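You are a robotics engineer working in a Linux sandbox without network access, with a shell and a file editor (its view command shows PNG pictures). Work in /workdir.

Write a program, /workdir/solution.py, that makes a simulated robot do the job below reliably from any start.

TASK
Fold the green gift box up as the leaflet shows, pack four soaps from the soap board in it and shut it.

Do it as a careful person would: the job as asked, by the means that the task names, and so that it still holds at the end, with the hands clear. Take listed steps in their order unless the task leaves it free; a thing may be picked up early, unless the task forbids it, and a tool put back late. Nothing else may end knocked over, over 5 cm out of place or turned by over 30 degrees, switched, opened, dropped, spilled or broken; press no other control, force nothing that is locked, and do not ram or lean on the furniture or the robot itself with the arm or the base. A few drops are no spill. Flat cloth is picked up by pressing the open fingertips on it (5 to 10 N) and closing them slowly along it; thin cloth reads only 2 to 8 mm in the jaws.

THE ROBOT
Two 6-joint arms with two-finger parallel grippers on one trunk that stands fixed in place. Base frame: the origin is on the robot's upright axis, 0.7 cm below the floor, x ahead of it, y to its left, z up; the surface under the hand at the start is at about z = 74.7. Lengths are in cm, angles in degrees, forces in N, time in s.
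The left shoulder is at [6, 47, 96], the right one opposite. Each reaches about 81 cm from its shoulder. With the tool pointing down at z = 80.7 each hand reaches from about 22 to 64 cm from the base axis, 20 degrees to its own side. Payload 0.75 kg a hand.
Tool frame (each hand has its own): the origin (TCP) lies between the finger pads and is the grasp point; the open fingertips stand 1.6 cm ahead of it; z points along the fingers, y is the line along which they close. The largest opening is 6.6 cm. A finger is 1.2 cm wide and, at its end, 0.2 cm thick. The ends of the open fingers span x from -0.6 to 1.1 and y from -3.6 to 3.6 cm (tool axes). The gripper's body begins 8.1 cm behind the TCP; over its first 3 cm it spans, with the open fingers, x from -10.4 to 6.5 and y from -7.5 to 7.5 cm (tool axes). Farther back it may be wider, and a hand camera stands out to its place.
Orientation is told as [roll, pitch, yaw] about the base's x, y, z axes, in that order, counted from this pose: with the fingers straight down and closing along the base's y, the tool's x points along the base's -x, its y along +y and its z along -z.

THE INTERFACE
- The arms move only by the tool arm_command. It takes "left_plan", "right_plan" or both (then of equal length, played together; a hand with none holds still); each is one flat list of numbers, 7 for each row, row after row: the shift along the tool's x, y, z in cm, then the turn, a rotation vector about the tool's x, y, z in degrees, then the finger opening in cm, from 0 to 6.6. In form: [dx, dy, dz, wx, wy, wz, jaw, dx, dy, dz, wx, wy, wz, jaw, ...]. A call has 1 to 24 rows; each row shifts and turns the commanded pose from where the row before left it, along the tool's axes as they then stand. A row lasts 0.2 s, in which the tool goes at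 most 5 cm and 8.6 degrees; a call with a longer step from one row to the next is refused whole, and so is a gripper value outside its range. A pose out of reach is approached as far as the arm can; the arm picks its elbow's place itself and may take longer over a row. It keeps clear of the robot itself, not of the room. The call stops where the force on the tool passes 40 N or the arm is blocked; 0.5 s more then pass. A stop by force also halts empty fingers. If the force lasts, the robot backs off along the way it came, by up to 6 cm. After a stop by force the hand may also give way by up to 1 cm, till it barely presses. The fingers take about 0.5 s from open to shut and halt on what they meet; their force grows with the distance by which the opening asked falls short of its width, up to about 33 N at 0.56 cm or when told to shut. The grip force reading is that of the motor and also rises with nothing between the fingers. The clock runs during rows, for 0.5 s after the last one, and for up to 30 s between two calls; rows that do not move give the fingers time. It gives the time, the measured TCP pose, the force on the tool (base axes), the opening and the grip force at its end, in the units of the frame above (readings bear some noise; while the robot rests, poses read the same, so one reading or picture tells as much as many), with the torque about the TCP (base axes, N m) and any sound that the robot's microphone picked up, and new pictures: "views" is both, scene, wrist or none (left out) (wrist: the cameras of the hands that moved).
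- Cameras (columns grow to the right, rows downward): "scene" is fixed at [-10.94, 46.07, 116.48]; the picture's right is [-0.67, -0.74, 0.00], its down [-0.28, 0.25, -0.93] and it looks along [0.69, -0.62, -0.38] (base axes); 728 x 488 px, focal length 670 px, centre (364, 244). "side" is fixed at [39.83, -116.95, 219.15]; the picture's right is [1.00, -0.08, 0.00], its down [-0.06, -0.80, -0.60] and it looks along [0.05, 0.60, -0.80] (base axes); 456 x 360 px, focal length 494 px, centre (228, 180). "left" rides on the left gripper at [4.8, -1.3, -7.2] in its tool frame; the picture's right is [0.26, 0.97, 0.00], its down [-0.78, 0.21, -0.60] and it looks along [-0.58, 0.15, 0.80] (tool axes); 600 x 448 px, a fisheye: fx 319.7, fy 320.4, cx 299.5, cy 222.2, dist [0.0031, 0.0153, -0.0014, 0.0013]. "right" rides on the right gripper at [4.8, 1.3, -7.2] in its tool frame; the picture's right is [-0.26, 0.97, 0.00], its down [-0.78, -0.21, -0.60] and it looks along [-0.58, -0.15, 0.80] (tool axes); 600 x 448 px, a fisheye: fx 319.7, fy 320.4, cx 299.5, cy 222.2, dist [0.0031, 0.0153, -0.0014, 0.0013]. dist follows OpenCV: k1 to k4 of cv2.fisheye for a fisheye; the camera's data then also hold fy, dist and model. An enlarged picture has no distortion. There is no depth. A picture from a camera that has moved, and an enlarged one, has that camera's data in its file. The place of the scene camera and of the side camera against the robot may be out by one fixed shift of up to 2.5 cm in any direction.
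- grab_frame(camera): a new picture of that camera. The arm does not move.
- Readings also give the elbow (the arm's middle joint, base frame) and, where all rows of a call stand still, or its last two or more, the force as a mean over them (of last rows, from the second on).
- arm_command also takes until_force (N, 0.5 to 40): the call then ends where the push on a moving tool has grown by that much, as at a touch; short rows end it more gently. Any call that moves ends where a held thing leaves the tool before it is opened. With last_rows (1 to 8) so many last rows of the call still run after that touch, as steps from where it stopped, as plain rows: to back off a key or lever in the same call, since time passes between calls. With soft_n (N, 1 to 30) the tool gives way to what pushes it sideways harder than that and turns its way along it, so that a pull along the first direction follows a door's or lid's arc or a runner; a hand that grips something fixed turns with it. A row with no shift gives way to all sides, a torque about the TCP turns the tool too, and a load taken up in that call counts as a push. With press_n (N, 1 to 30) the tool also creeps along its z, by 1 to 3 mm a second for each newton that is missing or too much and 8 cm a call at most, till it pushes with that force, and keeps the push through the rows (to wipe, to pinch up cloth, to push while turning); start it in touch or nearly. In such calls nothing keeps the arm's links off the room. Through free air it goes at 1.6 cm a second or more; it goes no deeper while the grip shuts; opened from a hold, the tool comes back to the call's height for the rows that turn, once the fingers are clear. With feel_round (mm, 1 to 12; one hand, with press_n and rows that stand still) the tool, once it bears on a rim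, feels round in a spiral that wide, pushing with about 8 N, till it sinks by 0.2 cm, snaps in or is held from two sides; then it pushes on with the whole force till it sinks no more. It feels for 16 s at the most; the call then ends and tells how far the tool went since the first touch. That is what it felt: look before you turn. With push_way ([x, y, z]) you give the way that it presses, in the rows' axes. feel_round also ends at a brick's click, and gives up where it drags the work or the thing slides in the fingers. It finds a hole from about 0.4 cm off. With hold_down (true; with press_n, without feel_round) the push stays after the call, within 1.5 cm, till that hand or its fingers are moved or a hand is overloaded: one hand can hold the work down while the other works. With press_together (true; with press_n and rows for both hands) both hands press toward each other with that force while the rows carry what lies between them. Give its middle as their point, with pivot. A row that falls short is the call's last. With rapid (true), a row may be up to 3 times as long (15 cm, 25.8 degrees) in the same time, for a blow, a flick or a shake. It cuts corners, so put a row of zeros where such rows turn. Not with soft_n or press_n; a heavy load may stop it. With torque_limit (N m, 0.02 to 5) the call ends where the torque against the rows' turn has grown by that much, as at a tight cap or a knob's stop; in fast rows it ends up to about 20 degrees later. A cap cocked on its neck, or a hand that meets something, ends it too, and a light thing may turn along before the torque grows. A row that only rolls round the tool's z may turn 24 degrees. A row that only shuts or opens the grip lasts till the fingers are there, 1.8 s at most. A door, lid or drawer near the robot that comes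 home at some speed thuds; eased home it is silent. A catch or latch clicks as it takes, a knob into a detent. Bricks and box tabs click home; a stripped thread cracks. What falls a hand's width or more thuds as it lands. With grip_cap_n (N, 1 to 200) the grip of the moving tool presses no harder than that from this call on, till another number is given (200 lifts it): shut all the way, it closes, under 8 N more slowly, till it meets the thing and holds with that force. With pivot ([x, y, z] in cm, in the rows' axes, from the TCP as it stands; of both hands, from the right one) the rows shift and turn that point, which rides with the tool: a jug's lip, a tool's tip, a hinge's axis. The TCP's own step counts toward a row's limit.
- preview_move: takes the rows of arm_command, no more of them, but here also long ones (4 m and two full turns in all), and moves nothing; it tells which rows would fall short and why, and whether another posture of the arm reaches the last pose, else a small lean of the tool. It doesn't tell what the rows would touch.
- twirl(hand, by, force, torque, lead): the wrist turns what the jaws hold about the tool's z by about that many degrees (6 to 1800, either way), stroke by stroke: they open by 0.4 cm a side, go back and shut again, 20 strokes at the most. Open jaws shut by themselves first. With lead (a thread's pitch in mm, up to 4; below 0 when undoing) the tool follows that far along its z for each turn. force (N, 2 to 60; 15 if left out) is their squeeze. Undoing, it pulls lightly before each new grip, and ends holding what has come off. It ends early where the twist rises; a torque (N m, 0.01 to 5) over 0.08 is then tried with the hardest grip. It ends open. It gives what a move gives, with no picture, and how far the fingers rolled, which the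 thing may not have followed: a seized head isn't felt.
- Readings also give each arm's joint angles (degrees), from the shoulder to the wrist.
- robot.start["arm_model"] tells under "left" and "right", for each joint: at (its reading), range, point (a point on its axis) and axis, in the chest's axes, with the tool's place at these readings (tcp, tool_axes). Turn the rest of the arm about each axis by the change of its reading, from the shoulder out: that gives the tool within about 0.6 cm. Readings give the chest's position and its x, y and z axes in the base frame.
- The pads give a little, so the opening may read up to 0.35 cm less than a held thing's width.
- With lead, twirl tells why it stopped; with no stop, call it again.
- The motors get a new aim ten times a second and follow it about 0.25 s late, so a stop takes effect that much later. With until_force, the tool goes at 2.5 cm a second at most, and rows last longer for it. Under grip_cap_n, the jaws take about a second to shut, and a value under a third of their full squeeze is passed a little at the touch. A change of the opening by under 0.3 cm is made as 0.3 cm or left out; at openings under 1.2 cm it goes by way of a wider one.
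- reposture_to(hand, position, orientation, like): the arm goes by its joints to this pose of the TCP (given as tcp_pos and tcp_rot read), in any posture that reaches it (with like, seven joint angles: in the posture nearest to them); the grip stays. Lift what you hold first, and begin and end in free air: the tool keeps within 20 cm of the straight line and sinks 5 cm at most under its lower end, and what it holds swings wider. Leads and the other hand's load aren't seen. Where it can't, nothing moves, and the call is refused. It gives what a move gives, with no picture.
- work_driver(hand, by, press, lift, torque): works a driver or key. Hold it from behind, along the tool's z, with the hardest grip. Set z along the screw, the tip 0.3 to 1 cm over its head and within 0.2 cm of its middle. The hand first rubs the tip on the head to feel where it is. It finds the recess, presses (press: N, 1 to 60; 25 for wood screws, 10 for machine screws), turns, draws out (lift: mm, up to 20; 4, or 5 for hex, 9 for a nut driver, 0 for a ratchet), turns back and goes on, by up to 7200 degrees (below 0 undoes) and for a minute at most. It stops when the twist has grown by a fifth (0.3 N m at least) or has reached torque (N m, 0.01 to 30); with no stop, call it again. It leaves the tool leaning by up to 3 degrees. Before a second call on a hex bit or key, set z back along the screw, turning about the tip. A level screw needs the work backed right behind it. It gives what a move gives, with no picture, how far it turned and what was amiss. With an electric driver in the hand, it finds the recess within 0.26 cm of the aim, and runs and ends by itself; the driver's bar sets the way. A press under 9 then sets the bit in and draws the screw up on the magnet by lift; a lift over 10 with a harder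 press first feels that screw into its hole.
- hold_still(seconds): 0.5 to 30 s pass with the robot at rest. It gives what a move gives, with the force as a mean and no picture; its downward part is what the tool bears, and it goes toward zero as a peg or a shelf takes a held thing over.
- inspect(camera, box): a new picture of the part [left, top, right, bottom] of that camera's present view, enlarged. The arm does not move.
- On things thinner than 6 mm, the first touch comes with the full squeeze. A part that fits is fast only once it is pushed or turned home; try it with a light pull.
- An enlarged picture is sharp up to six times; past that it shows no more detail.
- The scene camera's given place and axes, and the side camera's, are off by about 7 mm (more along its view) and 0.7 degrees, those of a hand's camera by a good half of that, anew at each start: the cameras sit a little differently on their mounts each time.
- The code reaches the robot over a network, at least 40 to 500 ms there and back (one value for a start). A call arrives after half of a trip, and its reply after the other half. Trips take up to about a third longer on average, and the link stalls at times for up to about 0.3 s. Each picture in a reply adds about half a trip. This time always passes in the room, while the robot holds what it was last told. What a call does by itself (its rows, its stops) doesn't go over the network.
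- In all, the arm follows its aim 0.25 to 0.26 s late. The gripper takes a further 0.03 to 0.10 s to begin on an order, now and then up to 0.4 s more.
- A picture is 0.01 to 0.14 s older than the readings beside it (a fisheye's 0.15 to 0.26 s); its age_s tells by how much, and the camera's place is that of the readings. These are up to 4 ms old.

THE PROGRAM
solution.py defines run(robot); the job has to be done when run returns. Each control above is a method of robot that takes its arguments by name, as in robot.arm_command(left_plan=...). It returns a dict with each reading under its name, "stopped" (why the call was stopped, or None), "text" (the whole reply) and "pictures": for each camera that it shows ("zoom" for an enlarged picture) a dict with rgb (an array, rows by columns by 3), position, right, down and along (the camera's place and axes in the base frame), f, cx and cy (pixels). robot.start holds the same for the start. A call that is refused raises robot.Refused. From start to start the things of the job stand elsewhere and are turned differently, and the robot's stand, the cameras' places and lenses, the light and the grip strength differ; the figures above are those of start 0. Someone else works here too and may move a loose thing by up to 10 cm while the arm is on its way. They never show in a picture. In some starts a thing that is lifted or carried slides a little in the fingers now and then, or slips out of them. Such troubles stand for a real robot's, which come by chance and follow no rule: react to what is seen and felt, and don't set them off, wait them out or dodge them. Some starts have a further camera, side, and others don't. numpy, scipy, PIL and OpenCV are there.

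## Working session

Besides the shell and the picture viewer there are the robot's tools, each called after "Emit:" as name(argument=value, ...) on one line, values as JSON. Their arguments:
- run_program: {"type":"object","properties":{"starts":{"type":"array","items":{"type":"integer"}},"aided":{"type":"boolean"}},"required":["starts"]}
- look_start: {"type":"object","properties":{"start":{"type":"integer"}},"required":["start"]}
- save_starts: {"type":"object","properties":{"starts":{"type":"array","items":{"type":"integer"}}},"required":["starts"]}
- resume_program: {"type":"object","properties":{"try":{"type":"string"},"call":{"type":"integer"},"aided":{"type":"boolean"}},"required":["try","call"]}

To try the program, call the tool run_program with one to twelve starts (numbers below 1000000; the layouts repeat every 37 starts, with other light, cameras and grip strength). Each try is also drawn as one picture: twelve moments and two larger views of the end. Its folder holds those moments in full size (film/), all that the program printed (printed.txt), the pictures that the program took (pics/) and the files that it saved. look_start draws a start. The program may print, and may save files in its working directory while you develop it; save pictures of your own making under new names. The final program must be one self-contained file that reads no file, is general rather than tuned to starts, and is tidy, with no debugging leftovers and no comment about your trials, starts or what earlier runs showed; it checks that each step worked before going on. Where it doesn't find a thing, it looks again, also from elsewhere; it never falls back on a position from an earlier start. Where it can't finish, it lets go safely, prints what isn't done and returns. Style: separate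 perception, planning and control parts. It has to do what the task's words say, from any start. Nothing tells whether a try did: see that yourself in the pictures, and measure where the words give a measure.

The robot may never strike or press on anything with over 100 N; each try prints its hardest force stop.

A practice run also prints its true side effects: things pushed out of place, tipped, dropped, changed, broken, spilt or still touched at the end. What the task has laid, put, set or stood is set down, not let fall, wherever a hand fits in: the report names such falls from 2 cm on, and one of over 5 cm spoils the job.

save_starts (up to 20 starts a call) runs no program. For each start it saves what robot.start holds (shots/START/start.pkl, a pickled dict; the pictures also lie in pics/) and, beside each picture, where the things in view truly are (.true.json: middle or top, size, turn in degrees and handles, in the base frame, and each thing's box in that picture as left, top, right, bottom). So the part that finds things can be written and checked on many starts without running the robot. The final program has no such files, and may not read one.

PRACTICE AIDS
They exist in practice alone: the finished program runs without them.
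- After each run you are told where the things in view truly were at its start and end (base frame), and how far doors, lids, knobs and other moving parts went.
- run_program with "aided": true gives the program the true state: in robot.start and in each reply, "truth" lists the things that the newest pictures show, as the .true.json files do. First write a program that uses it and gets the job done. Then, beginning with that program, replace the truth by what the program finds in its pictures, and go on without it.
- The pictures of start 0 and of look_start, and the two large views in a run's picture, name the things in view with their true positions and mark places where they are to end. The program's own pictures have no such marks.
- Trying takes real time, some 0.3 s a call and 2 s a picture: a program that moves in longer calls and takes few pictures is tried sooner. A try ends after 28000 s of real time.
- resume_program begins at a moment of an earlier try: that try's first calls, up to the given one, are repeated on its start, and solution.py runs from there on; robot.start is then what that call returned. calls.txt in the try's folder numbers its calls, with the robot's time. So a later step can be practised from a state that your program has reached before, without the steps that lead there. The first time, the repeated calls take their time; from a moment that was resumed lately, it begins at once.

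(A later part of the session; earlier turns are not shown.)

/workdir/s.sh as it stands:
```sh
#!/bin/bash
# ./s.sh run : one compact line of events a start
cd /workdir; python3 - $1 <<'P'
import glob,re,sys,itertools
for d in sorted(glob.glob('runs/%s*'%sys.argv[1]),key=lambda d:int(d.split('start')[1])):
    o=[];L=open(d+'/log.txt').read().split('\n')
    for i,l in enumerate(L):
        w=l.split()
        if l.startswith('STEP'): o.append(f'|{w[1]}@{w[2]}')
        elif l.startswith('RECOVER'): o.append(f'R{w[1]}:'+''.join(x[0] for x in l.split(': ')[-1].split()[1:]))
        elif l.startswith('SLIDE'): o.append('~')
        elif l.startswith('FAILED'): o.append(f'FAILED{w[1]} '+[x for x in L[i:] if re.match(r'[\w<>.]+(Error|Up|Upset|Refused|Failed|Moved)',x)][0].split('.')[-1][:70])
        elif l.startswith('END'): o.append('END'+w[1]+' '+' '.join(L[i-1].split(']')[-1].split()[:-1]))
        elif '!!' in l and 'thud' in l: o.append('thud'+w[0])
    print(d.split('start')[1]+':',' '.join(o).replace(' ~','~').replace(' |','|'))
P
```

Emit:
run_program(starts=[74,75,78,80,81,83,89,91,94,95,101,104], aided=true)

```text
start 74: the program ran to its end; ended at 2541 s after 1149 calls; force stops 0; side effects: none; picture: runs/095_start74/film.png
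truly, at the start (base frame, cm): green gift box middle [52.2, -22.2, 73.8], turned -165.0 degrees; soap middle [45.3, 19.5, 75.4], turned 131.0 degrees; green gift box inside top [52.2, -22.3, 73.9], turned -165.0 degrees; soap middle [39.3, 14.8, 75.4], turned 135.0 degrees; soap middle [50.1, 25.4, 75.4], turned 136.0 degrees; soap middle [34.4, 8.9, 75.4], turned 132.0 degrees; green gift box right front ear middle [37.4, -14.9, 73.8], turned to -0.0 degrees (shut 90.0, open 0.0); soap board middle [42.3, 17.1, 74.0], turned 134.0 degrees; green gift box right side middle [40.2, -25.3, 73.8], turned to 0.0 degrees (shut 90.0, open 0.0); green gift box front wall middle [49.4, -11.6, 73.8], turned to -0.0 degrees (shut 90.0, open 0.0); green gift box wall top middle [48.6, -8.6, 73.8], turned to -0.0 degrees (shut 90.0, open 0.0); green gift box inner wall middle [47.8, -5.7, 73.8], turned to -0.0 degrees (shut 90.0, open 0.0); green gift box right back ear middle [42.9, -35.7, 73.8], turned to 0.0 degrees (shut 90.0, open 0.0); green gift box back wall middle [55.0, -32.7, 73.8], turned to -0.0 degrees (shut 90.0, open 0.0); green gift box left front ear middle [61.4, -8.6, 73.8], turned to -0.0 degrees (shut 90.0, open 0.0); green gift box left side middle [64.2, -19.0, 73.8], turned to 0.0 degrees (shut 90.0, open 0.0)
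truly, at the end (base frame, cm): green gift box inside top [38.6, -14.5, 73.9], turned -170.0 degrees; green gift box right back ear middle [33.3, -23.2, 76.5], turned to 89.5 degrees (shut 90.0, open 0.0); green gift box back wall middle [40.0, -22.5, 76.5], turned to 87.8 degrees (shut 90.0, open 0.0); green gift box right lid wing middle [29.8, -16.3, 76.9], turned to 97.1 degrees (shut 90.0, open 0.0); green gift box lid middle [38.7, -15.0, 79.0], turned to 94.0 degrees (shut 90.0, open 0.0); green gift box right side middle [29.1, -16.0, 76.5], turned to 89.7 degrees (shut 90.0, open 0.0); soap board middle [42.3, 17.1, 74.0], turned 134.0 degrees
truly, parts that move: green gift box right front ear turns from 90 (shut) to 0 (open) degrees: -0 at the start, -3.8 to 142.8 on the way, 89.6 at the end; green gift box right side turns from 90 (shut) to 0 (open) degrees: 0 at the start, 0 to 136.4 on the way, 89.7 at the end; green gift box front wall turns from 90 (shut) to 0 (open) degrees: -0 at the start, -1.4 to 90.9 on the way, 89.6 at the end; green gift box wall top turns from 90 (shut) to 0 (open) degrees: -0 at the start, -0.1 to 80.2 on the way, 80 at the end; green gift box inner wall turns from 90 (shut) to 0 (open) degrees: -0 at the start, -0 to 122.9 on the way, 99.2 at the end; green gift box right back ear turns from 90 (shut) to 0 (open) degrees: 0 at the start, -2.8 to 149.7 on the way, 89.5 at the end; green gift box back wall turns from 90 (shut) to 0 (open) degrees: -0 at the start, -1.9 to 90.5 on the way, 87.8 at the end; green gift box left front ear turns from 90 (shut) to 0 (open) degrees: -0 at the start, -18.4 to 137.9 on the way, 89.7 at the end

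start 75: the program ran to its end; ended at 2578 s after 1133 calls; force stops 0; side effects: none; picture: runs/095_start75/film.png
truly, at the start (base frame, cm): green gift box middle [46.8, -15.2, 75.0], turned 160.0 degrees; soap middle [40.1, 18.5, 76.6], turned 116.0 degrees; green gift box inside top [46.8, -15.4, 75.1], turned 160.0 degrees; soap middle [53.8, 25.0, 76.6], turned 117.0 degrees; soap middle [47.3, 21.0, 76.6], turned 112.0 degrees; soap middle [33.6, 14.5, 76.6], turned 113.0 degrees; soap board middle [43.7, 19.8, 75.2], turned 115.0 degrees; green gift box right side middle [35.2, -11.0, 75.0], turned to 0.0 degrees (shut 90.0, open 0.0); green gift box right front ear middle [38.9, -0.9, 75.0], turned to -0.0 degrees (shut 90.0, open 0.0); green gift box right back ear middle [31.5, -21.1, 75.0], turned to 0.0 degrees (shut 90.0, open 0.0); green gift box front wall middle [50.6, -5.0, 75.0], turned to -0.0 degrees (shut 90.0, open 0.0); green gift box back wall middle [43.1, -25.5, 75.0], turned to -0.0 degrees (shut 90.0, open 0.0); orange towel middle [76.6, 34.3, 77.5], its own corners [[83.6, 23.6, 75.0], [72.1, 34.3, 75.2], [79.9, 39.1, 78.6], [81.6, 27.4, 79.1]], 17% lying open; green gift box wall top middle [51.7, -2.1, 75.0], turned to -0.0 degrees (shut 90.0, open 0.0); green gift box inner wall middle [52.7, 0.8, 75.0], turned to -0.0 degrees (shut 90.0, open 0.0); green gift box right lid wing middle [28.7, -31.7, 75.0], turned to 0.0 degrees (shut 90.0, open 0.0)
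truly, at the end (base frame, cm): green gift box middle [42.3, -7.5, 75.0], turned 158.0 degrees; green gift box inside top [42.3, -7.7, 75.1], turned 158.0 degrees; green gift box back wall middle [39.2, -15.2, 77.7], turned to 87.8 degrees (shut 90.0, open 0.0); soap board middle [43.6, 20.5, 75.2], turned 113.0 degrees
truly, parts that move: green gift box right side turns from 90 (shut) to 0 (open) degrees: 0 at the start, 0 to 144 on the way, 89.7 at the end; green gift box right front ear turns from 90 (shut) to 0 (open) degrees: -0 at the start, -17.2 to 141.7 on the way, 89.6 at the end; green gift box right back ear turns from 90 (shut) to 0 (open) degrees: 0 at the start, -17.5 to 145.6 on the way, 89.5 at the end; green gift box front wall turns from 90 (shut) to 0 (open) degrees: -0 at the start, -1.8 to 91.3 on the way, 89.5 at the end; green gift box back wall turns from 90 (shut) to 0 (open) degrees: -0 at the start, -1.8 to 90.5 on the way, 87.8 at the end; green gift box wall top turns from 90 (shut) to 0 (open) degrees: -0 at the start, -0.1 to 83.1 on the way, 82.6 at the end; green gift box inner wall turns from 90 (shut) to 0 (open) degrees: -0 at the start, -0 to 123.7 on the way, 96.6 at the end; green gift box right lid wing turns from 90 (shut) to 0 (open) degrees: 0 at the start, 0 to 163.8 on the way, 97.5 at the end

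start 78: the program ran to its end; ended at 4052 s after 1656 calls; force stops 0; side effects: none; picture: runs/095_start78/film.png
truly, at the start (base frame, cm): green gift box middle [42.7, -7.5, 73.5], turned 177.0 degrees; soap middle [38.5, 33.1, 75.1], turned -148.0 degrees; green gift box inside top [42.7, -7.6, 73.6], turned 177.0 degrees; soap middle [47.3, 20.7, 75.1], turned -147.0 degrees; soap middle [42.3, 26.4, 75.1], turned -144.0 degrees; soap middle [33.5, 38.8, 75.1], turned -143.0 degrees; green gift box right side middle [30.3, -6.8, 73.5], turned to 0.0 degrees (shut 90.0, open 0.0); green gift box right front ear middle [30.9, 4.0, 73.5], turned to -0.0 degrees (shut 90.0, open 0.0); green gift box right back ear middle [29.7, -17.5, 73.5], turned to 0.0 degrees (shut 90.0, open 0.0); green gift box front wall middle [43.3, 3.4, 73.5], turned to -0.0 degrees (shut 90.0, open 0.0); green gift box back wall middle [42.0, -18.4, 73.5], turned to -0.0 degrees (shut 90.0, open 0.0); soap board middle [40.4, 29.7, 73.7], turned -145.0 degrees; green gift box wall top middle [43.5, 6.5, 73.5], turned to -0.0 degrees (shut 90.0, open 0.0); green gift box inner wall middle [43.7, 9.6, 73.5], turned to -0.0 degrees (shut 90.0, open 0.0); green gift box right lid wing middle [30.1, -28.5, 73.5], turned to 0.0 degrees (shut 90.0, open 0.0); green gift box lid middle [41.4, -28.8, 73.5], turned to 0.0 degrees (shut 90.0, open 0.0)
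truly, at the end (base frame, cm): green gift box middle [37.3, -16.9, 73.5], turned 165.0 degrees; soap middle [40.3, -21.2, 74.6], turned 165.0 degrees; green gift box inside top [37.3, -17.0, 73.6], turned 165.0 degrees; soap middle [33.5, 38.8, 75.1], turned -143.0 degrees; soap middle [42.3, 26.4, 75.1], turned -144.0 degrees; soap middle [38.5, 33.1, 75.1], turned -148.0 degrees; green gift box lid flap middle [30.9, -41.5, 87.8], turned to 48.1 degrees (shut 90.0, open 0.0); green gift box left lid wing middle [41.4, -36.5, 83.0], turned to 96.5 degrees (shut 90.0, open 0.0); green gift box lid middle [32.5, -35.2, 81.1], turned to -0.3 degrees (shut 90.0, open 0.0); green gift box right lid wing middle [23.9, -32.0, 83.0], turned to 91.4 degrees (shut 90.0, open 0.0); green gift box back wall middle [34.7, -26.9, 75.1], turned to 35.5 degrees (shut 90.0, open 0.0); green gift box left back ear middle [41.8, -26.4, 76.3], turned to 84.1 degrees (shut 90.0, open 0.0); soap board middle [40.4, 29.7, 73.7], turned -145.0 degrees; green gift box right back ear middle [28.8, -22.8, 76.3], turned to 88.3 degrees (shut 90.0, open 0.0); green gift box left side middle [46.7, -19.3, 76.2], turned to 88.7 degrees (shut 90.0, open 0.0); green gift box right side middle [27.9, -14.4, 76.2], turned to 88.8 degrees (shut 90.0, open 0.0)
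truly, parts that move: green gift box right side turns from 90 (shut) to 0 (open) degrees: 0 at the start, 0 to 148.6 on the way, 88.8 at the end; green gift box right front ear turns from 90 (shut) to 0 (open) degrees: -0 at the start, -28.8 to 142.4 on the way, 89.6 at the end; green gift box right back ear turns from 90 (shut) to 0 (open) degrees: 0 at the start, -29.2 to 149.2 on the way, 88.3 at the end; green gift box front wall turns from 90 (shut) to 0 (open) degrees: -0 at the start, -2.7 to 90.5 on the way, 89.5 at the end; green gift box back wall turns from 90 (shut) to 0 (open) degrees: -0 at the start, -1.6 to 86.4 on the way, 35.5 at the end; green gift box wall top turns from 90 (shut) to 0 (open) degrees: -0 at the start, -0.1 to 81.5 on the way, 81.3 at the end; green gift box inner wall turns from 90 (shut) to 0 (open) degrees: -0 at the start, -0 to 124.9 on the way, 97.8 at the end; green gift box right lid wing turns from 90 (shut) to 0 (open) degrees: 0 at the start, 0 to 153.8 on the way, 91.4 at the end

start 80: the program ran to its end; ended at 2420 s after 1167 calls; force stops 1, the hardest at 40 N; side effects: none; picture: runs/095_start80/film.png
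truly, at the start (base frame, cm): green gift box middle [43.0, -26.5, 74.1], turned -156.0 degrees; soap middle [36.2, 14.7, 75.8], turned -89.0 degrees; green gift box inside top [43.1, -26.7, 74.3], turned -156.0 degrees; soap middle [51.4, 15.7, 75.8], turned -88.0 degrees; soap middle [28.7, 13.5, 75.8], turned -84.0 degrees; soap middle [43.8, 14.4, 75.8], turned -85.0 degrees; green gift box front wall middle [38.6, -16.5, 74.1], turned to -0.0 degrees (shut 90.0, open 0.0); green gift box wall top middle [37.3, -13.7, 74.1], turned to -0.0 degrees (shut 90.0, open 0.0); green gift box right front ear middle [27.3, -21.7, 74.1], turned to -0.0 degrees (shut 90.0, open 0.0); green gift box inner wall middle [36.1, -10.9, 74.1], turned to -0.0 degrees (shut 90.0, open 0.0); green gift box right side middle [31.7, -31.6, 74.1], turned to 0.0 degrees (shut 90.0, open 0.0); green gift box left front ear middle [50.0, -11.6, 74.1], turned to -0.0 degrees (shut 90.0, open 0.0); green gift box left side middle [54.4, -21.5, 74.1], turned to 0.0 degrees (shut 90.0, open 0.0); green gift box back wall middle [47.5, -36.5, 74.1], turned to -0.0 degrees (shut 90.0, open 0.0); soap board middle [40.0, 14.6, 74.4], turned -86.0 degrees; green gift box right back ear middle [36.1, -41.4, 74.1], turned to 0.0 degrees (shut 90.0, open 0.0)
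truly, at the end (base frame, cm): green gift box middle [41.2, -16.3, 74.1], turned 173.0 degrees; green gift box inside top [41.2, -16.5, 74.3], turned 173.0 degrees; green gift box back wall middle [40.2, -24.5, 76.9], turned to 87.8 degrees (shut 90.0, open 0.0); green gift box lid middle [41.1, -17.0, 79.4], turned to 94.0 degrees (shut 90.0, open 0.0); green gift box right lid wing middle [32.3, -15.7, 77.3], turned to 98.2 degrees (shut 90.0, open 0.0); green gift box right side middle [31.6, -15.2, 76.9], turned to 89.6 degrees (shut 90.0, open 0.0)
truly, parts that move: green gift box front wall turns from 90 (shut) to 0 (open) degrees: -0 at the start, -1.4 to 90.5 on the way, 89.6 at the end; green gift box wall top turns from 90 (shut) to 0 (open) degrees: -0 at the start, -0.1 to 82.7 on the way, 80.6 at the end; green gift box right front ear turns from 90 (shut) to 0 (open) degrees: -0 at the start, -49 to 143.5 on the way, 89.6 at the end; green gift box inner wall turns from 90 (shut) to 0 (open) degrees: -0 at the start, -0 to 122.1 on the way, 98.6 at the end; green gift box right side turns from 90 (shut) to 0 (open) degrees: 0 at the start, 0 to 154.2 on the way, 89.6 at the end; green gift box left front ear turns from 90 (shut) to 0 (open) degrees: -0 at the start, -22.6 to 138.4 on the way, 89.6 at the end; green gift box left side turns from 90 (shut) to 0 (open) degrees: 0 at the start, 0 to 146.2 on the way, 89.6 at the end; green gift box back wall turns from 90 (shut) to 0 (open) degrees: -0 at the start, -2 to 90.4 on the way, 87.8 at the end

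start 81: the program ran to its end; ended at 2356 s after 1090 calls; force stops 0; side effects: none; picture: runs/095_start81/film.png
truly, at the start (base frame, cm): green gift box middle [49.2, -16.9, 74.5], turned -177.0 degrees; soap middle [58.6, 12.8, 76.1], turned 94.0 degrees; green gift box inside top [49.2, -17.1, 74.6], turned -177.0 degrees; soap middle [35.8, 11.4, 76.1], turned 90.0 degrees; soap middle [51.0, 11.8, 76.1], turned 89.0 degrees; soap middle [43.4, 12.4, 76.1], turned 93.0 degrees; green gift box right front ear middle [36.3, -6.8, 74.5], turned to -0.0 degrees (shut 90.0, open 0.0); green gift box right side middle [36.8, -17.6, 74.5], turned to 0.0 degrees (shut 90.0, open 0.0); soap board middle [47.2, 12.1, 74.7], turned 92.0 degrees; green gift box front wall middle [48.6, -6.0, 74.5], turned to -0.0 degrees (shut 90.0, open 0.0); green gift box wall top middle [48.5, -2.9, 74.5], turned to -0.0 degrees (shut 90.0, open 0.0); green gift box right back ear middle [37.3, -28.3, 74.5], turned to 0.0 degrees (shut 90.0, open 0.0); green gift box inner wall middle [48.3, 0.1, 74.5], turned to -0.0 degrees (shut 90.0, open 0.0); green gift box back wall middle [49.7, -27.9, 74.5], turned to -0.0 degrees (shut 90.0, open 0.0); green gift box left front ear middle [61.0, -5.6, 74.5], turned to -0.0 degrees (shut 90.0, open 0.0); green gift box right lid wing middle [38.9, -39.1, 74.5], turned to 0.0 degrees (shut 90.0, open 0.0)
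truly, at the end (base frame, cm): green gift box middle [37.2, -16.9, 74.5], turned 174.0 degrees; green gift box inside top [37.1, -17.0, 74.6], turned 174.0 degrees; green gift box back wall middle [36.3, -25.1, 77.2], turned to 87.8 degrees (shut 90.0, open 0.0); green gift box lid middle [37.1, -17.6, 79.7], turned to 93.9 degrees (shut 90.0, open 0.0); green gift box right lid wing middle [28.2, -16.3, 77.6], turned to 97.6 degrees (shut 90.0, open 0.0); green gift box right side middle [27.5, -15.8, 77.2], turned to 89.6 degrees (shut 90.0, open 0.0); green gift box left side middle [46.8, -17.9, 77.2], turned to 89.6 degrees (shut 90.0, open 0.0)
truly, parts that move: green gift box right front ear turns from 90 (shut) to 0 (open) degrees: -0 at the start, -53.8 to 145 on the way, 89.6 at the end; green gift box right side turns from 90 (shut) to 0 (open) degrees: 0 at the start, 0 to 155.7 on the way, 89.6 at the end; green gift box front wall turns from 90 (shut) to 0 (open) degrees: -0 at the start, -1.3 to 90.5 on the way, 89.6 at the end; green gift box wall top turns from 90 (shut) to 0 (open) degrees: -0 at the start, -0.1 to 80.5 on the way, 80.3 at the end; green gift box right back ear turns from 90 (shut) to 0 (open) degrees: 0 at the start, -54.1 to 146.8 on the way, 90.6 at the end; green gift box inner wall turns from 90 (shut) to 0 (open) degrees: -0 at the start, -0 to 125.4 on the way, 98.9 at the end; green gift box back wall turns from 90 (shut) to 0 (open) degrees: -0 at the start, -1.8 to 90.5 on the way, 87.8 at the end; green gift box left front ear turns from 90 (shut) to 0 (open) degrees: -0 at the start, -25.5 to 139.6 on the way, 89.6 at the end

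start 83: the program ran to its end; ended at 2528 s after 1209 calls; force stops 0; side effects: none; picture: runs/095_start83/film.png
truly, at the start (base frame, cm): green gift box middle [36.2, -20.9, 74.2], turned 148.0 degrees; soap middle [54.6, 5.6, 75.8], turned 30.0 degrees; green gift box inside top [36.1, -21.0, 74.3], turned 148.0 degrees; soap middle [47.5, 19.1, 75.8], turned 29.0 degrees; soap middle [50.4, 12.0, 75.8], turned 25.0 degrees; soap middle [43.3, 25.4, 75.8], turned 26.0 degrees; green gift box right front ear middle [31.3, -5.2, 74.2], turned to -0.0 degrees (shut 90.0, open 0.0); green gift box right side middle [25.6, -14.3, 74.2], turned to -0.0 degrees (shut 90.0, open 0.0); green gift box front wall middle [42.0, -11.6, 74.2], turned to -0.0 degrees (shut 90.0, open 0.0); green gift box wall top middle [43.6, -9.0, 74.2], turned to -0.0 degrees (shut 90.0, open 0.0); green gift box inner wall middle [45.2, -6.4, 74.2], turned to -0.0 degrees (shut 90.0, open 0.0); green gift box right back ear middle [20.0, -23.5, 74.2], turned to 0.0 degrees (shut 90.0, open 0.0); green gift box back wall middle [30.4, -30.2, 74.2], turned to -0.0 degrees (shut 90.0, open 0.0); soap board middle [48.9, 15.5, 74.4], turned 28.0 degrees; green gift box left front ear middle [52.4, -18.3, 74.2], turned to -0.0 degrees (shut 90.0, open 0.0); green gift box left side middle [46.7, -27.4, 74.2], turned to -0.0 degrees (shut 90.0, open 0.0)
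truly, at the end (base frame, cm): green gift box middle [35.9, -16.2, 74.2], turned 170.0 degrees; green gift box inside top [35.8, -16.4, 74.3], turned 170.0 degrees; green gift box back wall middle [34.5, -24.4, 76.9], turned to 87.8 degrees (shut 90.0, open 0.0); green gift box lid middle [35.7, -16.9, 79.6], turned to 92.9 degrees (shut 90.0, open 0.0); green gift box right lid wing middle [27.0, -15.1, 77.5], turned to 98.6 degrees (shut 90.0, open 0.0); green gift box right side middle [26.3, -14.6, 76.9], turned to 89.6 degrees (shut 90.0, open 0.0); green gift box left side middle [45.4, -17.9, 76.9], turned to 89.6 degrees (shut 90.0, open 0.0)
truly, parts that move: green gift box right front ear turns from 90 (shut) to 0 (open) degrees: -0 at the start, -12.5 to 144.1 on the way, 89.6 at the end; green gift box right side turns from 90 (shut) to 0 (open) degrees: -0 at the start, -0 to 142.1 on the way, 89.6 at the end; green gift box front wall turns from 90 (shut) to 0 (open) degrees: -0 at the start, -1.3 to 90.5 on the way, 89.6 at the end; green gift box wall top turns from 90 (shut) to 0 (open) degrees: -0 at the start, -0.1 to 80.8 on the way, 80.6 at the end; green gift box inner wall turns from 90 (shut) to 0 (open) degrees: -0 at the start, -0 to 128 on the way, 98.6 at the end; green gift box right back ear turns from 90 (shut) to 0 (open) degrees: 0 at the start, -12.7 to 147.6 on the way, 92 at the end; green gift box back wall turns from 90 (shut) to 0 (open) degrees: -0 at the start, -1.7 to 90.5 on the way, 87.8 at the end; green gift box left front ear turns from 90 (shut) to 0 (open) degrees: -0 at the start, -16.6 to 145.8 on the way, 89.6 at the end

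start 89: the program ran to its end; ended at 977 s after 413 calls; force stops 0; side effects: gift box on the floor; picture: runs/095_start89/film.png
truly, at the start (base frame, cm): green gift box middle [56.1, -18.6, 73.2], turned -108.0 degrees; soap middle [41.9, 16.9, 74.8], turned 130.0 degrees; green gift box inside top [56.3, -18.7, 73.3], turned -108.0 degrees; soap middle [35.9, 12.2, 74.8], turned 134.0 degrees; soap middle [46.9, 22.7, 74.8], turned 135.0 degrees; soap middle [30.9, 6.4, 74.8], turned 131.0 degrees; green gift box inner wall middle [39.9, -13.5, 73.2], turned to -0.0 degrees (shut 90.0, open 0.0); green gift box wall top middle [42.7, -14.4, 73.2], turned to -0.0 degrees (shut 90.0, open 0.0); green gift box front wall middle [45.7, -15.3, 73.2], turned to -0.0 degrees (shut 90.0, open 0.0); soap board middle [38.9, 14.5, 73.4], turned 133.0 degrees; green gift box right front ear middle [42.1, -27.2, 73.2], turned to -0.0 degrees (shut 90.0, open 0.0); green gift box left front ear middle [49.6, -3.6, 73.2], turned to -0.0 degrees (shut 90.0, open 0.0); green gift box right side middle [52.3, -30.5, 73.2], turned to 0.0 degrees (shut 90.0, open 0.0); green gift box left side middle [59.9, -6.8, 73.2], turned to 0.0 degrees (shut 90.0, open 0.0)
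truly, at the end (base frame, cm): green gift box middle [39.5, -4.9, -0.8], turned -156.0 degrees; soap middle [41.9, 16.9, 74.8], turned 130.0 degrees; green gift box inside top [39.6, -5.0, -0.7], turned -156.0 degrees; soap middle [35.9, 12.2, 74.8], turned 134.0 degrees; soap middle [46.9, 22.7, 74.8], turned 135.0 degrees; soap middle [30.9, 6.4, 74.8], turned 131.0 degrees; orange towel middle [59.3, 43.0, 75.7], its own corners [[70.5, 36.8, 73.2], [55.3, 40.9, 73.4], [60.0, 48.7, 76.8], [66.9, 39.2, 77.3]], 17% lying open
truly, parts that move: green gift box inner wall turns from 90 (shut) to 0 (open) degrees: -0 at the start, -0 to -0 on the way, 0 at the end; green gift box wall top turns from 90 (shut) to 0 (open) degrees: -0 at the start, -0 to -0 on the way, -0 at the end; green gift box front wall turns from 90 (shut) to 0 (open) degrees: -0 at the start, -0 to 0.2 on the way, -0 at the end; green gift box right front ear turns from 90 (shut) to 0 (open) degrees: -0 at the start, -24.5 to -0 on the way, -9.7 at the end; green gift box left front ear turns from 90 (shut) to 0 (open) degrees: -0 at the start, -27.8 to 0.1 on the way, -11.6 at the end; green gift box right side turns from 90 (shut) to 0 (open) degrees: 0 at the start, 0 to 146.8 on the way, 81.9 at the end; green gift box left side turns from 90 (shut) to 0 (open) degrees: 0 at the start, 0 to 148.3 on the way, 87.6 at the end; green gift box back wall turns from 90 (shut) to 0 (open) degrees: -0 at the start, -0.2 to -0 on the way, -0 at the end

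start 91: the program ran to its end; ended at 2194 s after 1113 calls; force stops 1, the hardest at 43 N; side effects: none; picture: runs/095_start91/film.png
truly, at the start (base frame, cm): green gift box middle [32.0, -27.3, 75.0], turned 161.0 degrees; soap middle [52.8, 3.5, 76.6], turned -141.0 degrees; green gift box inside top [31.9, -27.4, 75.1], turned 161.0 degrees; soap middle [43.5, 15.5, 76.6], turned -140.0 degrees; soap middle [58.1, -2.0, 76.6], turned -144.0 degrees; soap middle [48.8, 10.0, 76.6], turned -145.0 degrees; green gift box front wall middle [35.5, -16.9, 75.0], turned to -0.0 degrees (shut 90.0, open 0.0); green gift box wall top middle [36.5, -14.0, 75.0], turned to -0.0 degrees (shut 90.0, open 0.0); green gift box left side middle [43.8, -31.2, 75.0], turned to 0.0 degrees (shut 90.0, open 0.0); green gift box left front ear middle [47.2, -21.0, 75.0], turned to -0.0 degrees (shut 90.0, open 0.0); green gift box back wall middle [28.5, -37.6, 75.0], turned to -0.0 degrees (shut 90.0, open 0.0); green gift box right side middle [20.2, -23.3, 75.0], turned to -0.0 degrees (shut 90.0, open 0.0); green gift box inner wall middle [37.5, -11.1, 75.0], turned to -0.0 degrees (shut 90.0, open 0.0); green gift box right front ear middle [23.7, -13.1, 75.0], turned to -0.0 degrees (shut 90.0, open 0.0); green gift box left back ear middle [40.3, -41.4, 75.0], turned to 0.0 degrees (shut 90.0, open 0.0); green gift box right back ear middle [16.8, -33.5, 75.0], turned to 0.0 degrees (shut 90.0, open 0.0)
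truly, at the end (base frame, cm): green gift box middle [34.6, -14.0, 75.0], turned 169.0 degrees; green gift box inside top [34.5, -14.1, 75.1], turned 169.0 degrees; green gift box back wall middle [33.0, -22.1, 77.7], turned to 87.8 degrees (shut 90.0, open 0.0); green gift box lid middle [34.4, -14.7, 80.3], turned to 93.6 degrees (shut 90.0, open 0.0); gift box leaflet middle [65.2, -44.6, 88.1], turned -105.0 degrees; green gift box left lid wing middle [43.3, -16.0, 78.2], turned to 96.5 degrees (shut 90.0, open 0.0); green gift box left side middle [44.1, -15.8, 77.7], turned to 89.7 degrees (shut 90.0, open 0.0); green gift box right lid wing middle [25.5, -12.7, 78.2], turned to 89.8 degrees (shut 90.0, open 0.0); green gift box right side middle [25.1, -12.2, 77.7], turned to 89.6 degrees (shut 90.0, open 0.0)
truly, parts that move: green gift box front wall turns from 90 (shut) to 0 (open) degrees: -0 at the start, -1.6 to 90.5 on the way, 89.6 at the end; green gift box wall top turns from 90 (shut) to 0 (open) degrees: -0 at the start, -0.1 to 81.1 on the way, 78.4 at the end; green gift box left side turns from 90 (shut) to 0 (open) degrees: 0 at the start, 0 to 150.1 on the way, 89.7 at the end; green gift box left front ear turns from 90 (shut) to 0 (open) degrees: -0 at the start, -34.3 to 142.8 on the way, 89.6 at the end; green gift box back wall turns from 90 (shut) to 0 (open) degrees: -0 at the start, -2.2 to 90.5 on the way, 87.8 at the end; green gift box right side turns from 90 (shut) to 0 (open) degrees: -0 at the start, -0 to 150 on the way, 89.6 at the end; green gift box inner wall turns from 90 (shut) to 0 (open) degrees: -0 at the start, -0 to 130 on the way, 100.7 at the end; green gift box right front ear turns from 90 (shut) to 0 (open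) degrees: -0 at the start, -33.9 to 141.2 on the way, 89.6 at the end

start 94: the program ran to its end; ended at 2780 s after 1192 calls; force stops 0; side effects: none; picture: runs/095_start94/film.png
truly, at the start (base frame, cm): green gift box middle [48.1, -9.4, 73.3], turned -153.0 degrees; soap middle [39.9, 21.7, 74.9], turned 108.0 degrees; green gift box inside top [48.1, -9.6, 73.4], turned -153.0 degrees; soap middle [46.8, 25.0, 74.9], turned 111.0 degrees; soap middle [61.1, 30.1, 74.9], turned 112.0 degrees; soap middle [54.2, 26.8, 74.9], turned 107.0 degrees; green gift box right front ear middle [32.1, -5.3, 73.3], turned to -0.0 degrees (shut 90.0, open 0.0); green gift box right side middle [36.9, -15.0, 73.3], turned to 0.0 degrees (shut 90.0, open 0.0); green gift box front wall middle [43.2, 0.4, 73.3], turned to -0.0 degrees (shut 90.0, open 0.0); green gift box wall top middle [41.8, 3.1, 73.3], turned to -0.0 degrees (shut 90.0, open 0.0); green gift box inner wall middle [40.4, 5.8, 73.3], turned to 0.0 degrees (shut 90.0, open 0.0); green gift box right back ear middle [41.8, -24.6, 73.3], turned to 0.0 degrees (shut 90.0, open 0.0); green gift box back wall middle [52.9, -19.2, 73.3], turned to -0.0 degrees (shut 90.0, open 0.0); green gift box left front ear middle [54.3, 5.8, 73.3], turned to -0.0 degrees (shut 90.0, open 0.0); green gift box left side middle [59.2, -3.9, 73.3], turned to 0.0 degrees (shut 90.0, open 0.0); soap board middle [50.5, 25.9, 73.5], turned 110.0 degrees
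truly, at the end (base frame, cm): green gift box middle [38.2, -13.6, 73.3], turned -158.0 degrees; green gift box inside top [38.3, -13.8, 73.4], turned -158.0 degrees; green gift box right back ear middle [34.9, -23.4, 76.1], turned to 89.5 degrees (shut 90.0, open 0.0); green gift box back wall middle [41.3, -21.3, 76.1], turned to 87.8 degrees (shut 90.0, open 0.0); green gift box right lid wing middle [30.1, -17.4, 76.4], turned to 96.9 degrees (shut 90.0, open 0.0); green gift box right side middle [29.3, -17.2, 76.1], turned to 89.7 degrees (shut 90.0, open 0.0); green gift box lid middle [38.5, -14.3, 78.6], turned to 94.0 degrees (shut 90.0, open 0.0); soap board middle [50.5, 25.9, 73.5], turned 110.0 degrees
truly, parts that move: green gift box right front ear turns from 90 (shut) to 0 (open) degrees: -0 at the start, -61.7 to 142.3 on the way, 89.6 at the end; green gift box right side turns from 90 (shut) to 0 (open) degrees: 0 at the start, 0 to 158.1 on the way, 89.7 at the end; green gift box front wall turns from 90 (shut) to 0 (open) degrees: -0 at the start, -1.9 to 90.4 on the way, 89.6 at the end; green gift box wall top turns from 90 (shut) to 0 (open) degrees: -0 at the start, -0.6 to 81 on the way, 80.5 at the end; green gift box inner wall turns from 90 (shut) to 0 (open) degrees: 0 at the start, 0 to 126.5 on the way, 98.7 at the end; green gift box right back ear turns from 90 (shut) to 0 (open) degrees: 0 at the start, -62 to 148.5 on the way, 89.5 at the end; green gift box back wall turns from 90 (shut) to 0 (open) degrees: -0 at the start, -2.1 to 90.5 on the way, 87.8 at the end; green gift box left front ear turns from 90 (shut) to 0 (open) degrees: -0 at the start, -20.6 to 147 on the way, 89.6 at the end

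start 95: the program ran to its end; ended at 2605 s after 1069 calls; force stops 0; side effects: none; picture: runs/095_start95/film.png
truly, at the start (base frame, cm): green gift box middle [43.7, -24.4, 73.2], turned 143.0 degrees; soap middle [59.5, 9.3, 74.9], turned 42.0 degrees; green gift box inside top [43.6, -24.6, 73.4], turned 143.0 degrees; soap middle [54.0, 14.6, 74.9], turned 37.0 degrees; soap middle [44.2, 26.2, 74.9], turned 38.0 degrees; soap middle [49.7, 20.9, 74.9], turned 41.0 degrees; green gift box right side middle [33.7, -17.0, 73.2], turned to 0.0 degrees (shut 90.0, open 0.0); green gift box right front ear middle [40.2, -8.4, 73.2], turned to -0.0 degrees (shut 90.0, open 0.0); soap board middle [51.9, 17.7, 73.5], turned 40.0 degrees; green gift box right back ear middle [27.3, -25.7, 73.2], turned to 0.0 degrees (shut 90.0, open 0.0); green gift box front wall middle [50.2, -15.7, 73.2], turned to -0.0 degrees (shut 90.0, open 0.0); green gift box wall top middle [52.1, -13.2, 73.2], turned to -0.0 degrees (shut 90.0, open 0.0); green gift box inner wall middle [53.9, -10.7, 73.2], turned to -0.0 degrees (shut 90.0, open 0.0); green gift box back wall middle [37.2, -33.2, 73.2], turned to -0.0 degrees (shut 90.0, open 0.0); green gift box right lid wing middle [21.7, -35.1, 73.2], turned to 0.0 degrees (shut 90.0, open 0.0); green gift box lid middle [31.0, -41.5, 73.2], turned to -0.0 degrees (shut 90.0, open 0.0)
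truly, at the end (base frame, cm): green gift box inside top [38.6, -17.6, 73.4], turned 168.0 degrees; green gift box back wall middle [36.9, -25.5, 76.0], turned to 87.8 degrees (shut 90.0, open 0.0); green gift box lid middle [38.5, -18.1, 78.6], turned to 93.5 degrees (shut 90.0, open 0.0); green gift box right lid wing middle [29.6, -15.9, 76.4], turned to 91.3 degrees (shut 90.0, open 0.0); green gift box right side middle [29.2, -15.4, 76.0], turned to 89.6 degrees (shut 90.0, open 0.0); green gift box left lid wing middle [47.3, -19.6, 76.5], turned to 97.1 degrees (shut 90.0, open 0.0); green gift box left side middle [48.1, -19.4, 76.0], turned to 89.6 degrees (shut 90.0, open 0.0)
truly, parts that move: green gift box right side turns from 90 (shut) to 0 (open) degrees: 0 at the start, 0 to 147.1 on the way, 89.6 at the end; green gift box right front ear turns from 90 (shut) to 0 (open) degrees: -0 at the start, -25.2 to 139.9 on the way, 89.6 at the end; green gift box right back ear turns from 90 (shut) to 0 (open) degrees: 0 at the start, -25.5 to 149.6 on the way, 89.5 at the end; green gift box front wall turns from 90 (shut) to 0 (open) degrees: -0 at the start, -1.3 to 90.5 on the way, 89.5 at the end; green gift box wall top turns from 90 (shut) to 0 (open) degrees: -0 at the start, -0.1 to 83.1 on the way, 82.8 at the end; green gift box inner wall turns from 90 (shut) to 0 (open) degrees: -0 at the start, -0 to 127.8 on the way, 96.4 at the end; green gift box back wall turns from 90 (shut) to 0 (open) degrees: -0 at the start, -5.4 to 90.5 on the way, 87.8 at the end; green gift box right lid wing turns from 90 (shut) to 0 (open) degrees: 0 at the start, 0 to 154.2 on the way, 91.3 at the end

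start 101: the program ran to its end; ended at 2387 s after 1068 calls; force stops 0; side effects: none; picture: runs/095_start101/film.png
truly, at the start (base frame, cm): green gift box middle [41.7, -25.2, 74.6], turned -175.0 degrees; soap middle [41.7, 3.5, 76.2], turned -161.0 degrees; green gift box inside top [41.7, -25.4, 74.7], turned -175.0 degrees; soap middle [32.7, 24.4, 76.2], turned -157.0 degrees; soap middle [38.2, 10.3, 76.2], turned -158.0 degrees; soap middle [36.2, 17.7, 76.2], turned -162.0 degrees; soap board middle [37.2, 14.0, 74.8], turned -159.0 degrees; green gift box right front ear middle [28.3, -15.7, 74.6], turned to -0.0 degrees (shut 90.0, open 0.0); green gift box front wall middle [40.6, -14.3, 74.6], turned to -0.0 degrees (shut 90.0, open 0.0); green gift box wall top middle [40.4, -11.3, 74.6], turned to -0.0 degrees (shut 90.0, open 0.0); green gift box inner wall middle [40.1, -8.2, 74.6], turned to -0.0 degrees (shut 90.0, open 0.0); green gift box right side middle [29.3, -26.4, 74.6], turned to 0.0 degrees (shut 90.0, open 0.0); green gift box left front ear middle [53.0, -13.3, 74.6], turned to -0.0 degrees (shut 90.0, open 0.0); green gift box right back ear middle [30.4, -37.1, 74.6], turned to 0.0 degrees (shut 90.0, open 0.0); green gift box left side middle [54.1, -24.0, 74.6], turned to 0.0 degrees (shut 90.0, open 0.0); green gift box back wall middle [42.7, -36.1, 74.6], turned to -0.0 degrees (shut 90.0, open 0.0)
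truly, at the end (base frame, cm): green gift box middle [34.4, -15.3, 74.6], turned 177.0 degrees; green gift box inside top [34.4, -15.5, 74.7], turned 177.0 degrees; green gift box back wall middle [34.0, -23.5, 77.3], turned to 87.7 degrees (shut 90.0, open 0.0); green gift box lid middle [34.4, -16.0, 80.1], turned to 92.5 degrees (shut 90.0, open 0.0); green gift box right lid wing middle [25.5, -15.2, 77.9], turned to 97.2 degrees (shut 90.0, open 0.0); green gift box right side middle [24.8, -14.7, 77.3], turned to 89.7 degrees (shut 90.0, open 0.0); green gift box left side middle [44.1, -15.8, 77.3], turned to 89.7 degrees (shut 90.0, open 0.0); soap board middle [37.2, 14.6, 74.8], turned -159.0 degrees
truly, parts that move: green gift box right front ear turns from 90 (shut) to 0 (open) degrees: -0 at the start, -69.4 to 143.6 on the way, 89.6 at the end; green gift box front wall turns from 90 (shut) to 0 (open) degrees: -0 at the start, -0.4 to 90.5 on the way, 89.6 at the end; green gift box wall top turns from 90 (shut) to 0 (open) degrees: -0 at the start, -0.1 to 84.3 on the way, 78.2 at the end; green gift box inner wall turns from 90 (shut) to 0 (open) degrees: -0 at the start, -0 to 127.6 on the way, 100.9 at the end; green gift box right side turns from 90 (shut) to 0 (open) degrees: 0 at the start, 0 to 160.2 on the way, 89.7 at the end; green gift box left front ear turns from 90 (shut) to 0 (open) degrees: -0 at the start, -26.6 to 136 on the way, 89.6 at the end; green gift box right back ear turns from 90 (shut) to 0 (open) degrees: 0 at the start, -69.6 to 148.7 on the way, 89.5 at the end; green gift box left side turns from 90 (shut) to 0 (open) degrees: 0 at the start, 0 to 147.6 on the way, 89.7 at the end

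start 104: the program ran to its end; ended at 2152 s after 1054 calls; force stops 0; side effects: none; picture: runs/095_start104/film.png
truly, at the start (base frame, cm): green gift box middle [31.1, -28.3, 74.2], turned -168.0 degrees; soap middle [29.7, 16.2, 75.9], turned 66.0 degrees; green gift box inside top [31.1, -28.4, 74.4], turned -168.0 degrees; soap middle [51.1, 8.2, 75.9], turned 70.0 degrees; soap middle [37.0, 14.0, 75.9], turned 69.0 degrees; soap middle [43.7, 10.4, 75.9], turned 65.0 degrees; green gift box left front ear middle [41.0, -15.2, 74.2], turned to -0.0 degrees (shut 90.0, open 0.0); green gift box front wall middle [28.8, -17.6, 74.2], turned to -0.0 degrees (shut 90.0, open 0.0); green gift box left side middle [43.2, -25.7, 74.2], turned to 0.0 degrees (shut 90.0, open 0.0); green gift box wall top middle [28.2, -14.6, 74.2], turned to -0.0 degrees (shut 90.0, open 0.0); green gift box inner wall middle [27.5, -11.6, 74.2], turned to -0.0 degrees (shut 90.0, open 0.0); soap board middle [40.4, 12.2, 74.5], turned 68.0 degrees; green gift box left back ear middle [45.4, -36.2, 74.2], turned to 0.0 degrees (shut 90.0, open 0.0); green gift box back wall middle [33.3, -39.0, 74.2], turned to -0.0 degrees (shut 90.0, open 0.0); green gift box right front ear middle [16.7, -20.3, 74.2], turned to -0.0 degrees (shut 90.0, open 0.0); green gift box right side middle [18.9, -30.9, 74.2], turned to -0.0 degrees (shut 90.0, open 0.0)
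truly, at the end (base frame, cm): green gift box inside top [36.8, -14.3, 74.4], turned -172.0 degrees; green gift box right back ear middle [31.2, -22.9, 77.0], turned to 89.6 degrees (shut 90.0, open 0.0); green gift box back wall middle [38.0, -22.3, 77.0], turned to 89.9 degrees (shut 90.0, open 0.0); green gift box right lid wing middle [27.7, -15.7, 77.3], turned to 90.2 degrees (shut 90.0, open 0.0); green gift box lid middle [36.9, -14.7, 79.4], turned to 92.6 degrees (shut 90.0, open 0.0); green gift box right side middle [27.2, -15.5, 77.0], turned to 89.5 degrees (shut 90.0, open 0.0)
truly, parts that move: green gift box left front ear turns from 90 (shut) to 0 (open) degrees: -0 at the start, -27.8 to 138.6 on the way, 89.6 at the end; green gift box front wall turns from 90 (shut) to 0 (open) degrees: -0 at the start, -1.3 to 90.5 on the way, 89.7 at the end; green gift box left side turns from 90 (shut) to 0 (open) degrees: 0 at the start, 0 to 148.3 on the way, 89.5 at the end; green gift box wall top turns from 90 (shut) to 0 (open) degrees: -0 at the start, -0.1 to 80.3 on the way, 74.4 at the end; green gift box inner wall turns from 90 (shut) to 0 (open) degrees: -0 at the start, -0 to 127.1 on the way, 104.6 at the end; green gift box left back ear turns from 90 (shut) to 0 (open) degrees: 0 at the start, -28.1 to 145.4 on the way, 90.1 at the end; green gift box back wall turns from 90 (shut) to 0 (open) degrees: -0 at the start, -2.6 to 90.5 on the way, 89.9 at the end; green gift box right front ear turns from 90 (shut) to 0 (open) degrees: -0 at the start, -54.1 to 141.6 on the way, 89.6 at the end
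```

```bash
cd /workdir; ./s.sh 095; grep -E "SLIDE|LOOK|STEP|RECOV|!!" runs/095_start89/log.txt | cut -c1-150 | tail -42
```

```text
74: |0@0|1@77~~~~~|2@310|3@310~|4@395|5@421|6@446|7@470|8@516~|9@589|10@635|11@697~~|12@785~|13@842~|14@1080 END1149 ba=89(88) li=95(94) fl=71(86) w-=90(97)
75: |0@0|1@80|2@232|3@232~|4@272~~|5@322|6@347|7@372~|8@432~~~~|9@559~|10@633|11@693~|12@768~|13@823~|14@1052~ END1133 ba=87(88) li=90(94) fl=70(86) w-=90(98) w+=90(97)
78: |0@0|1@80~|2@232|3@232|4@258|5@282|6@307~|7@348~|8@408|9@478|10@510~|11@586~|12@644~|13@705~ R804:sinwisb R876:sinwisb R939:sinwisb R1010:sinwisb R1084:sinwisb R1148:sinwisb R1223:sinwisb R1296:sinwisb R1367:sinwisb R1443:sinwisb R1514:sinwisb R1590:sinwisb FAILED1656 Failed: it did not work
80: |0@0|1@78|2@265|3@265~|4@305~|5@344|6@373|7@398|8@444~|9@518|10@563 R632:aws~|11@704~|12@778|13@823~ R950:sinwisb|14@1100 END1167 ba=90(88) li=95(94) fl=72(86) w-=90(98) w+=90(96)
81: |0@0|1@79~~~|2@270|3@270~|4@308|5@333|6@358|7@384|8@430~ R467:iwhnto~|9@574|10@607|11@671~|12@745~|13@802~|14@1020 END1090 ba=90(88) li=94(94) fl=72(86) w-=90(98)
83: |0@0|1@78~|2@258|3@258~~|4@334~|5@371|6@397|7@423~|8@482|9@594|10@641|11@704~|12@780~|13@837~ R1012:sinwisb|14@1140 END1209 ba=87(88) li=97(93) fl=69(87) w-=90(99) w+=90(97)
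89: |0@0|1@77~~~~|2@299|3@299~ thud322 R325:binae FAILED413 GiveUp: the box cannot be made out
91: |0@0|1@80~|2@245|3@245~|4@284~~|5@336|6@364~|7@403|8@450 R512:aws|9@538|10@582|11@643~|12@702~~|13@770~ R900:sinwisb|14@1047 END1113 ba=90(88) li=94(94) fl=73(86) w+=90(96)
94: |0@0|1@81~~~~~|2@298|3@298~|4@336~|5@374~|6@412~|7@475~~|8@534~~|9@625|10@671~|11@747~~|12@835~|13@891~|14@1123 END1192 ba=88(88) li=88(94) fl=69(86) w-=90(97)
95: |0@0|1@77|2@259|3@259~~|4@311|5@339|6@364~|7@403~|8@463|9@536|10@583|11@645~|12@707~|13@766~|14@999 END1069 ba=89(88) li=88(94) fl=74(86) w+=90(97)
101: |0@0|1@78~|2@245|3@245~|4@334~|5@374|6@399|7@425|8@471~|9@558|10@604|11@651~|12@725~|13@782~|14@1000 END1068 ba=86(88) li=88(92) fl=80(87) w-=90(97)
104: |0@0|1@79~|2@264|3@264~|4@326|5@351|6@375|7@402|8@449~|9@524|10@570|11@633~|12@690~|13@749~|14@986 END1054 ba=91(90) li=89(93) fl=76(88)
LOOK 151 [ 53.7 -24.5  72.9] [0. 0. 0.] 1s
LOOK 156 [ 53.7 -24.6  72.9] [0.  0.  0.1] 0s
LOOK 167 [ 54.1 -23.9  73.3] [-0.   0.   0.2] s-=72(74) e--=0(0) e-+=2(-0) 11s
SLIDE [ 54.1 -23.9  73.   73.3] [ 54.1 -25.9  73.   88.3]
LOOK 172 [ 54.1 -23.9  73.3] [-0.   0.   0.2] 1s
LOOK 180 [ 54.4 -25.9  87.3] [0.  0.  0.1] 1s
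LOOK 185 [ 54.4 -25.9  87.2] [0.  0.1 0.1] 1s
LOOK 196 [ 54.9 -25.2  85.2] [0.  0.  0.1] s-=86(87) e--=-7(-10) e-+=-11(-10) 9s
LOOK 201 [ 54.9 -25.2  85.2] [0.  0.  0.2] 1s
LOOK 212 [ 54.9 -25.3  85.6] [0.  0.1 0.2] s+=4(4) 1s
LOOK 216 [ 54.8 -25.3  85.5] [0.  0.  0.2] 1s
LOOK 227 [ 54.8 -25.8  86.1] [0.  0.1 0. ] s+=22(22) 2s
LOOK 231 [ 54.8 -25.8  86. ] [0.  0.1 0. ] 1s
LOOK 242 [ 54.8 -26.4  87. ] [ 0.   0.1 -0.1] s+=32(33) 4s
LOOK 246 [ 54.8 -26.4  87. ] [ 0.   0.1 -0.1] 1s
LOOK 257 [ 54.6 -26.6  87.7] [0.  0.1 0.1] s+=46(46) 2s
LOOK 261 [ 54.6 -26.6  87.7] [0.  0.  0.1] 1s
LOOK 272 [ 54.6 -27.   87.9] [0.  0.1 0.1] s+=79(79) e+-=2(-0) e++=-1(-0) 10s
SLIDE [ 54.6 -27.   73.   87.9] [ 53.1 -25.   73.   87.9]
LOOK 276 [ 54.6 -27.   87.9] [-0.   0.1  0.1] 1s
LOOK 284 [ 53.4 -24.9  86.6] [0.  0.1 0.1] 1s
LOOK 288 [ 53.4 -24.9  86.7] [0.  0.1 0.2] 1s
LOOK 299 [ 53.3 -25.2  87. ] [0.  0.1 0.2] s+=88(88) e+-=-11(-12) e++=-13(-12) 8s
STEP 2 299 - [] real 1162
STEP 3 299 fold the ears in [('ear', 1, 1)] real 1162
SLIDE [ 53.3 -25.2  73.   87. ] [ 48.8 -21.2  73.   52. ]
LOOK 303 [ 53.3 -25.3  87. ] [0.  0.1 0.2] 1s
LOOK 312 [ 48.7 -21.1  52.2] [ 0.  -0.1  0.3] 1s
LOOK 319 [ 48.7 -21.1  52.2] [ 0.  -0.1  0.2] 1s
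322   !! ['heard: thud, thud']
LOOK FAILED
LOOK 325 [ 48.7 -21.1  52.2] [1.3 0.9 0.4] 1s
RECOVER 325 <run_path>.Upset: the box is not as expected
LOOK FAILED
LOOK 349 [ 48.7 -21.1  52.2] [1.3 0.9 0.4] 4s
LOOK FAILED
LOOK 369 [ 48.7 -21.1  52.2] [1.3 0.9 0.4] s-=81(82) s+=88(88) 80s
LOOK FAILED
LOOK 390 [ 48.7 -21.1  52.2] [1.3 0.9 0.4] s-=81(82) s+=88(88) 55s
LOOK FAILED
LOOK 413 [ 48.7 -21.1  52.2] [1.3 0.9 0.4] s-=81(82) s+=88(88) 47s
    log('RECOVER', SPY.n, traceback.format_exc().splitlines()[-1]); return old(s)
```

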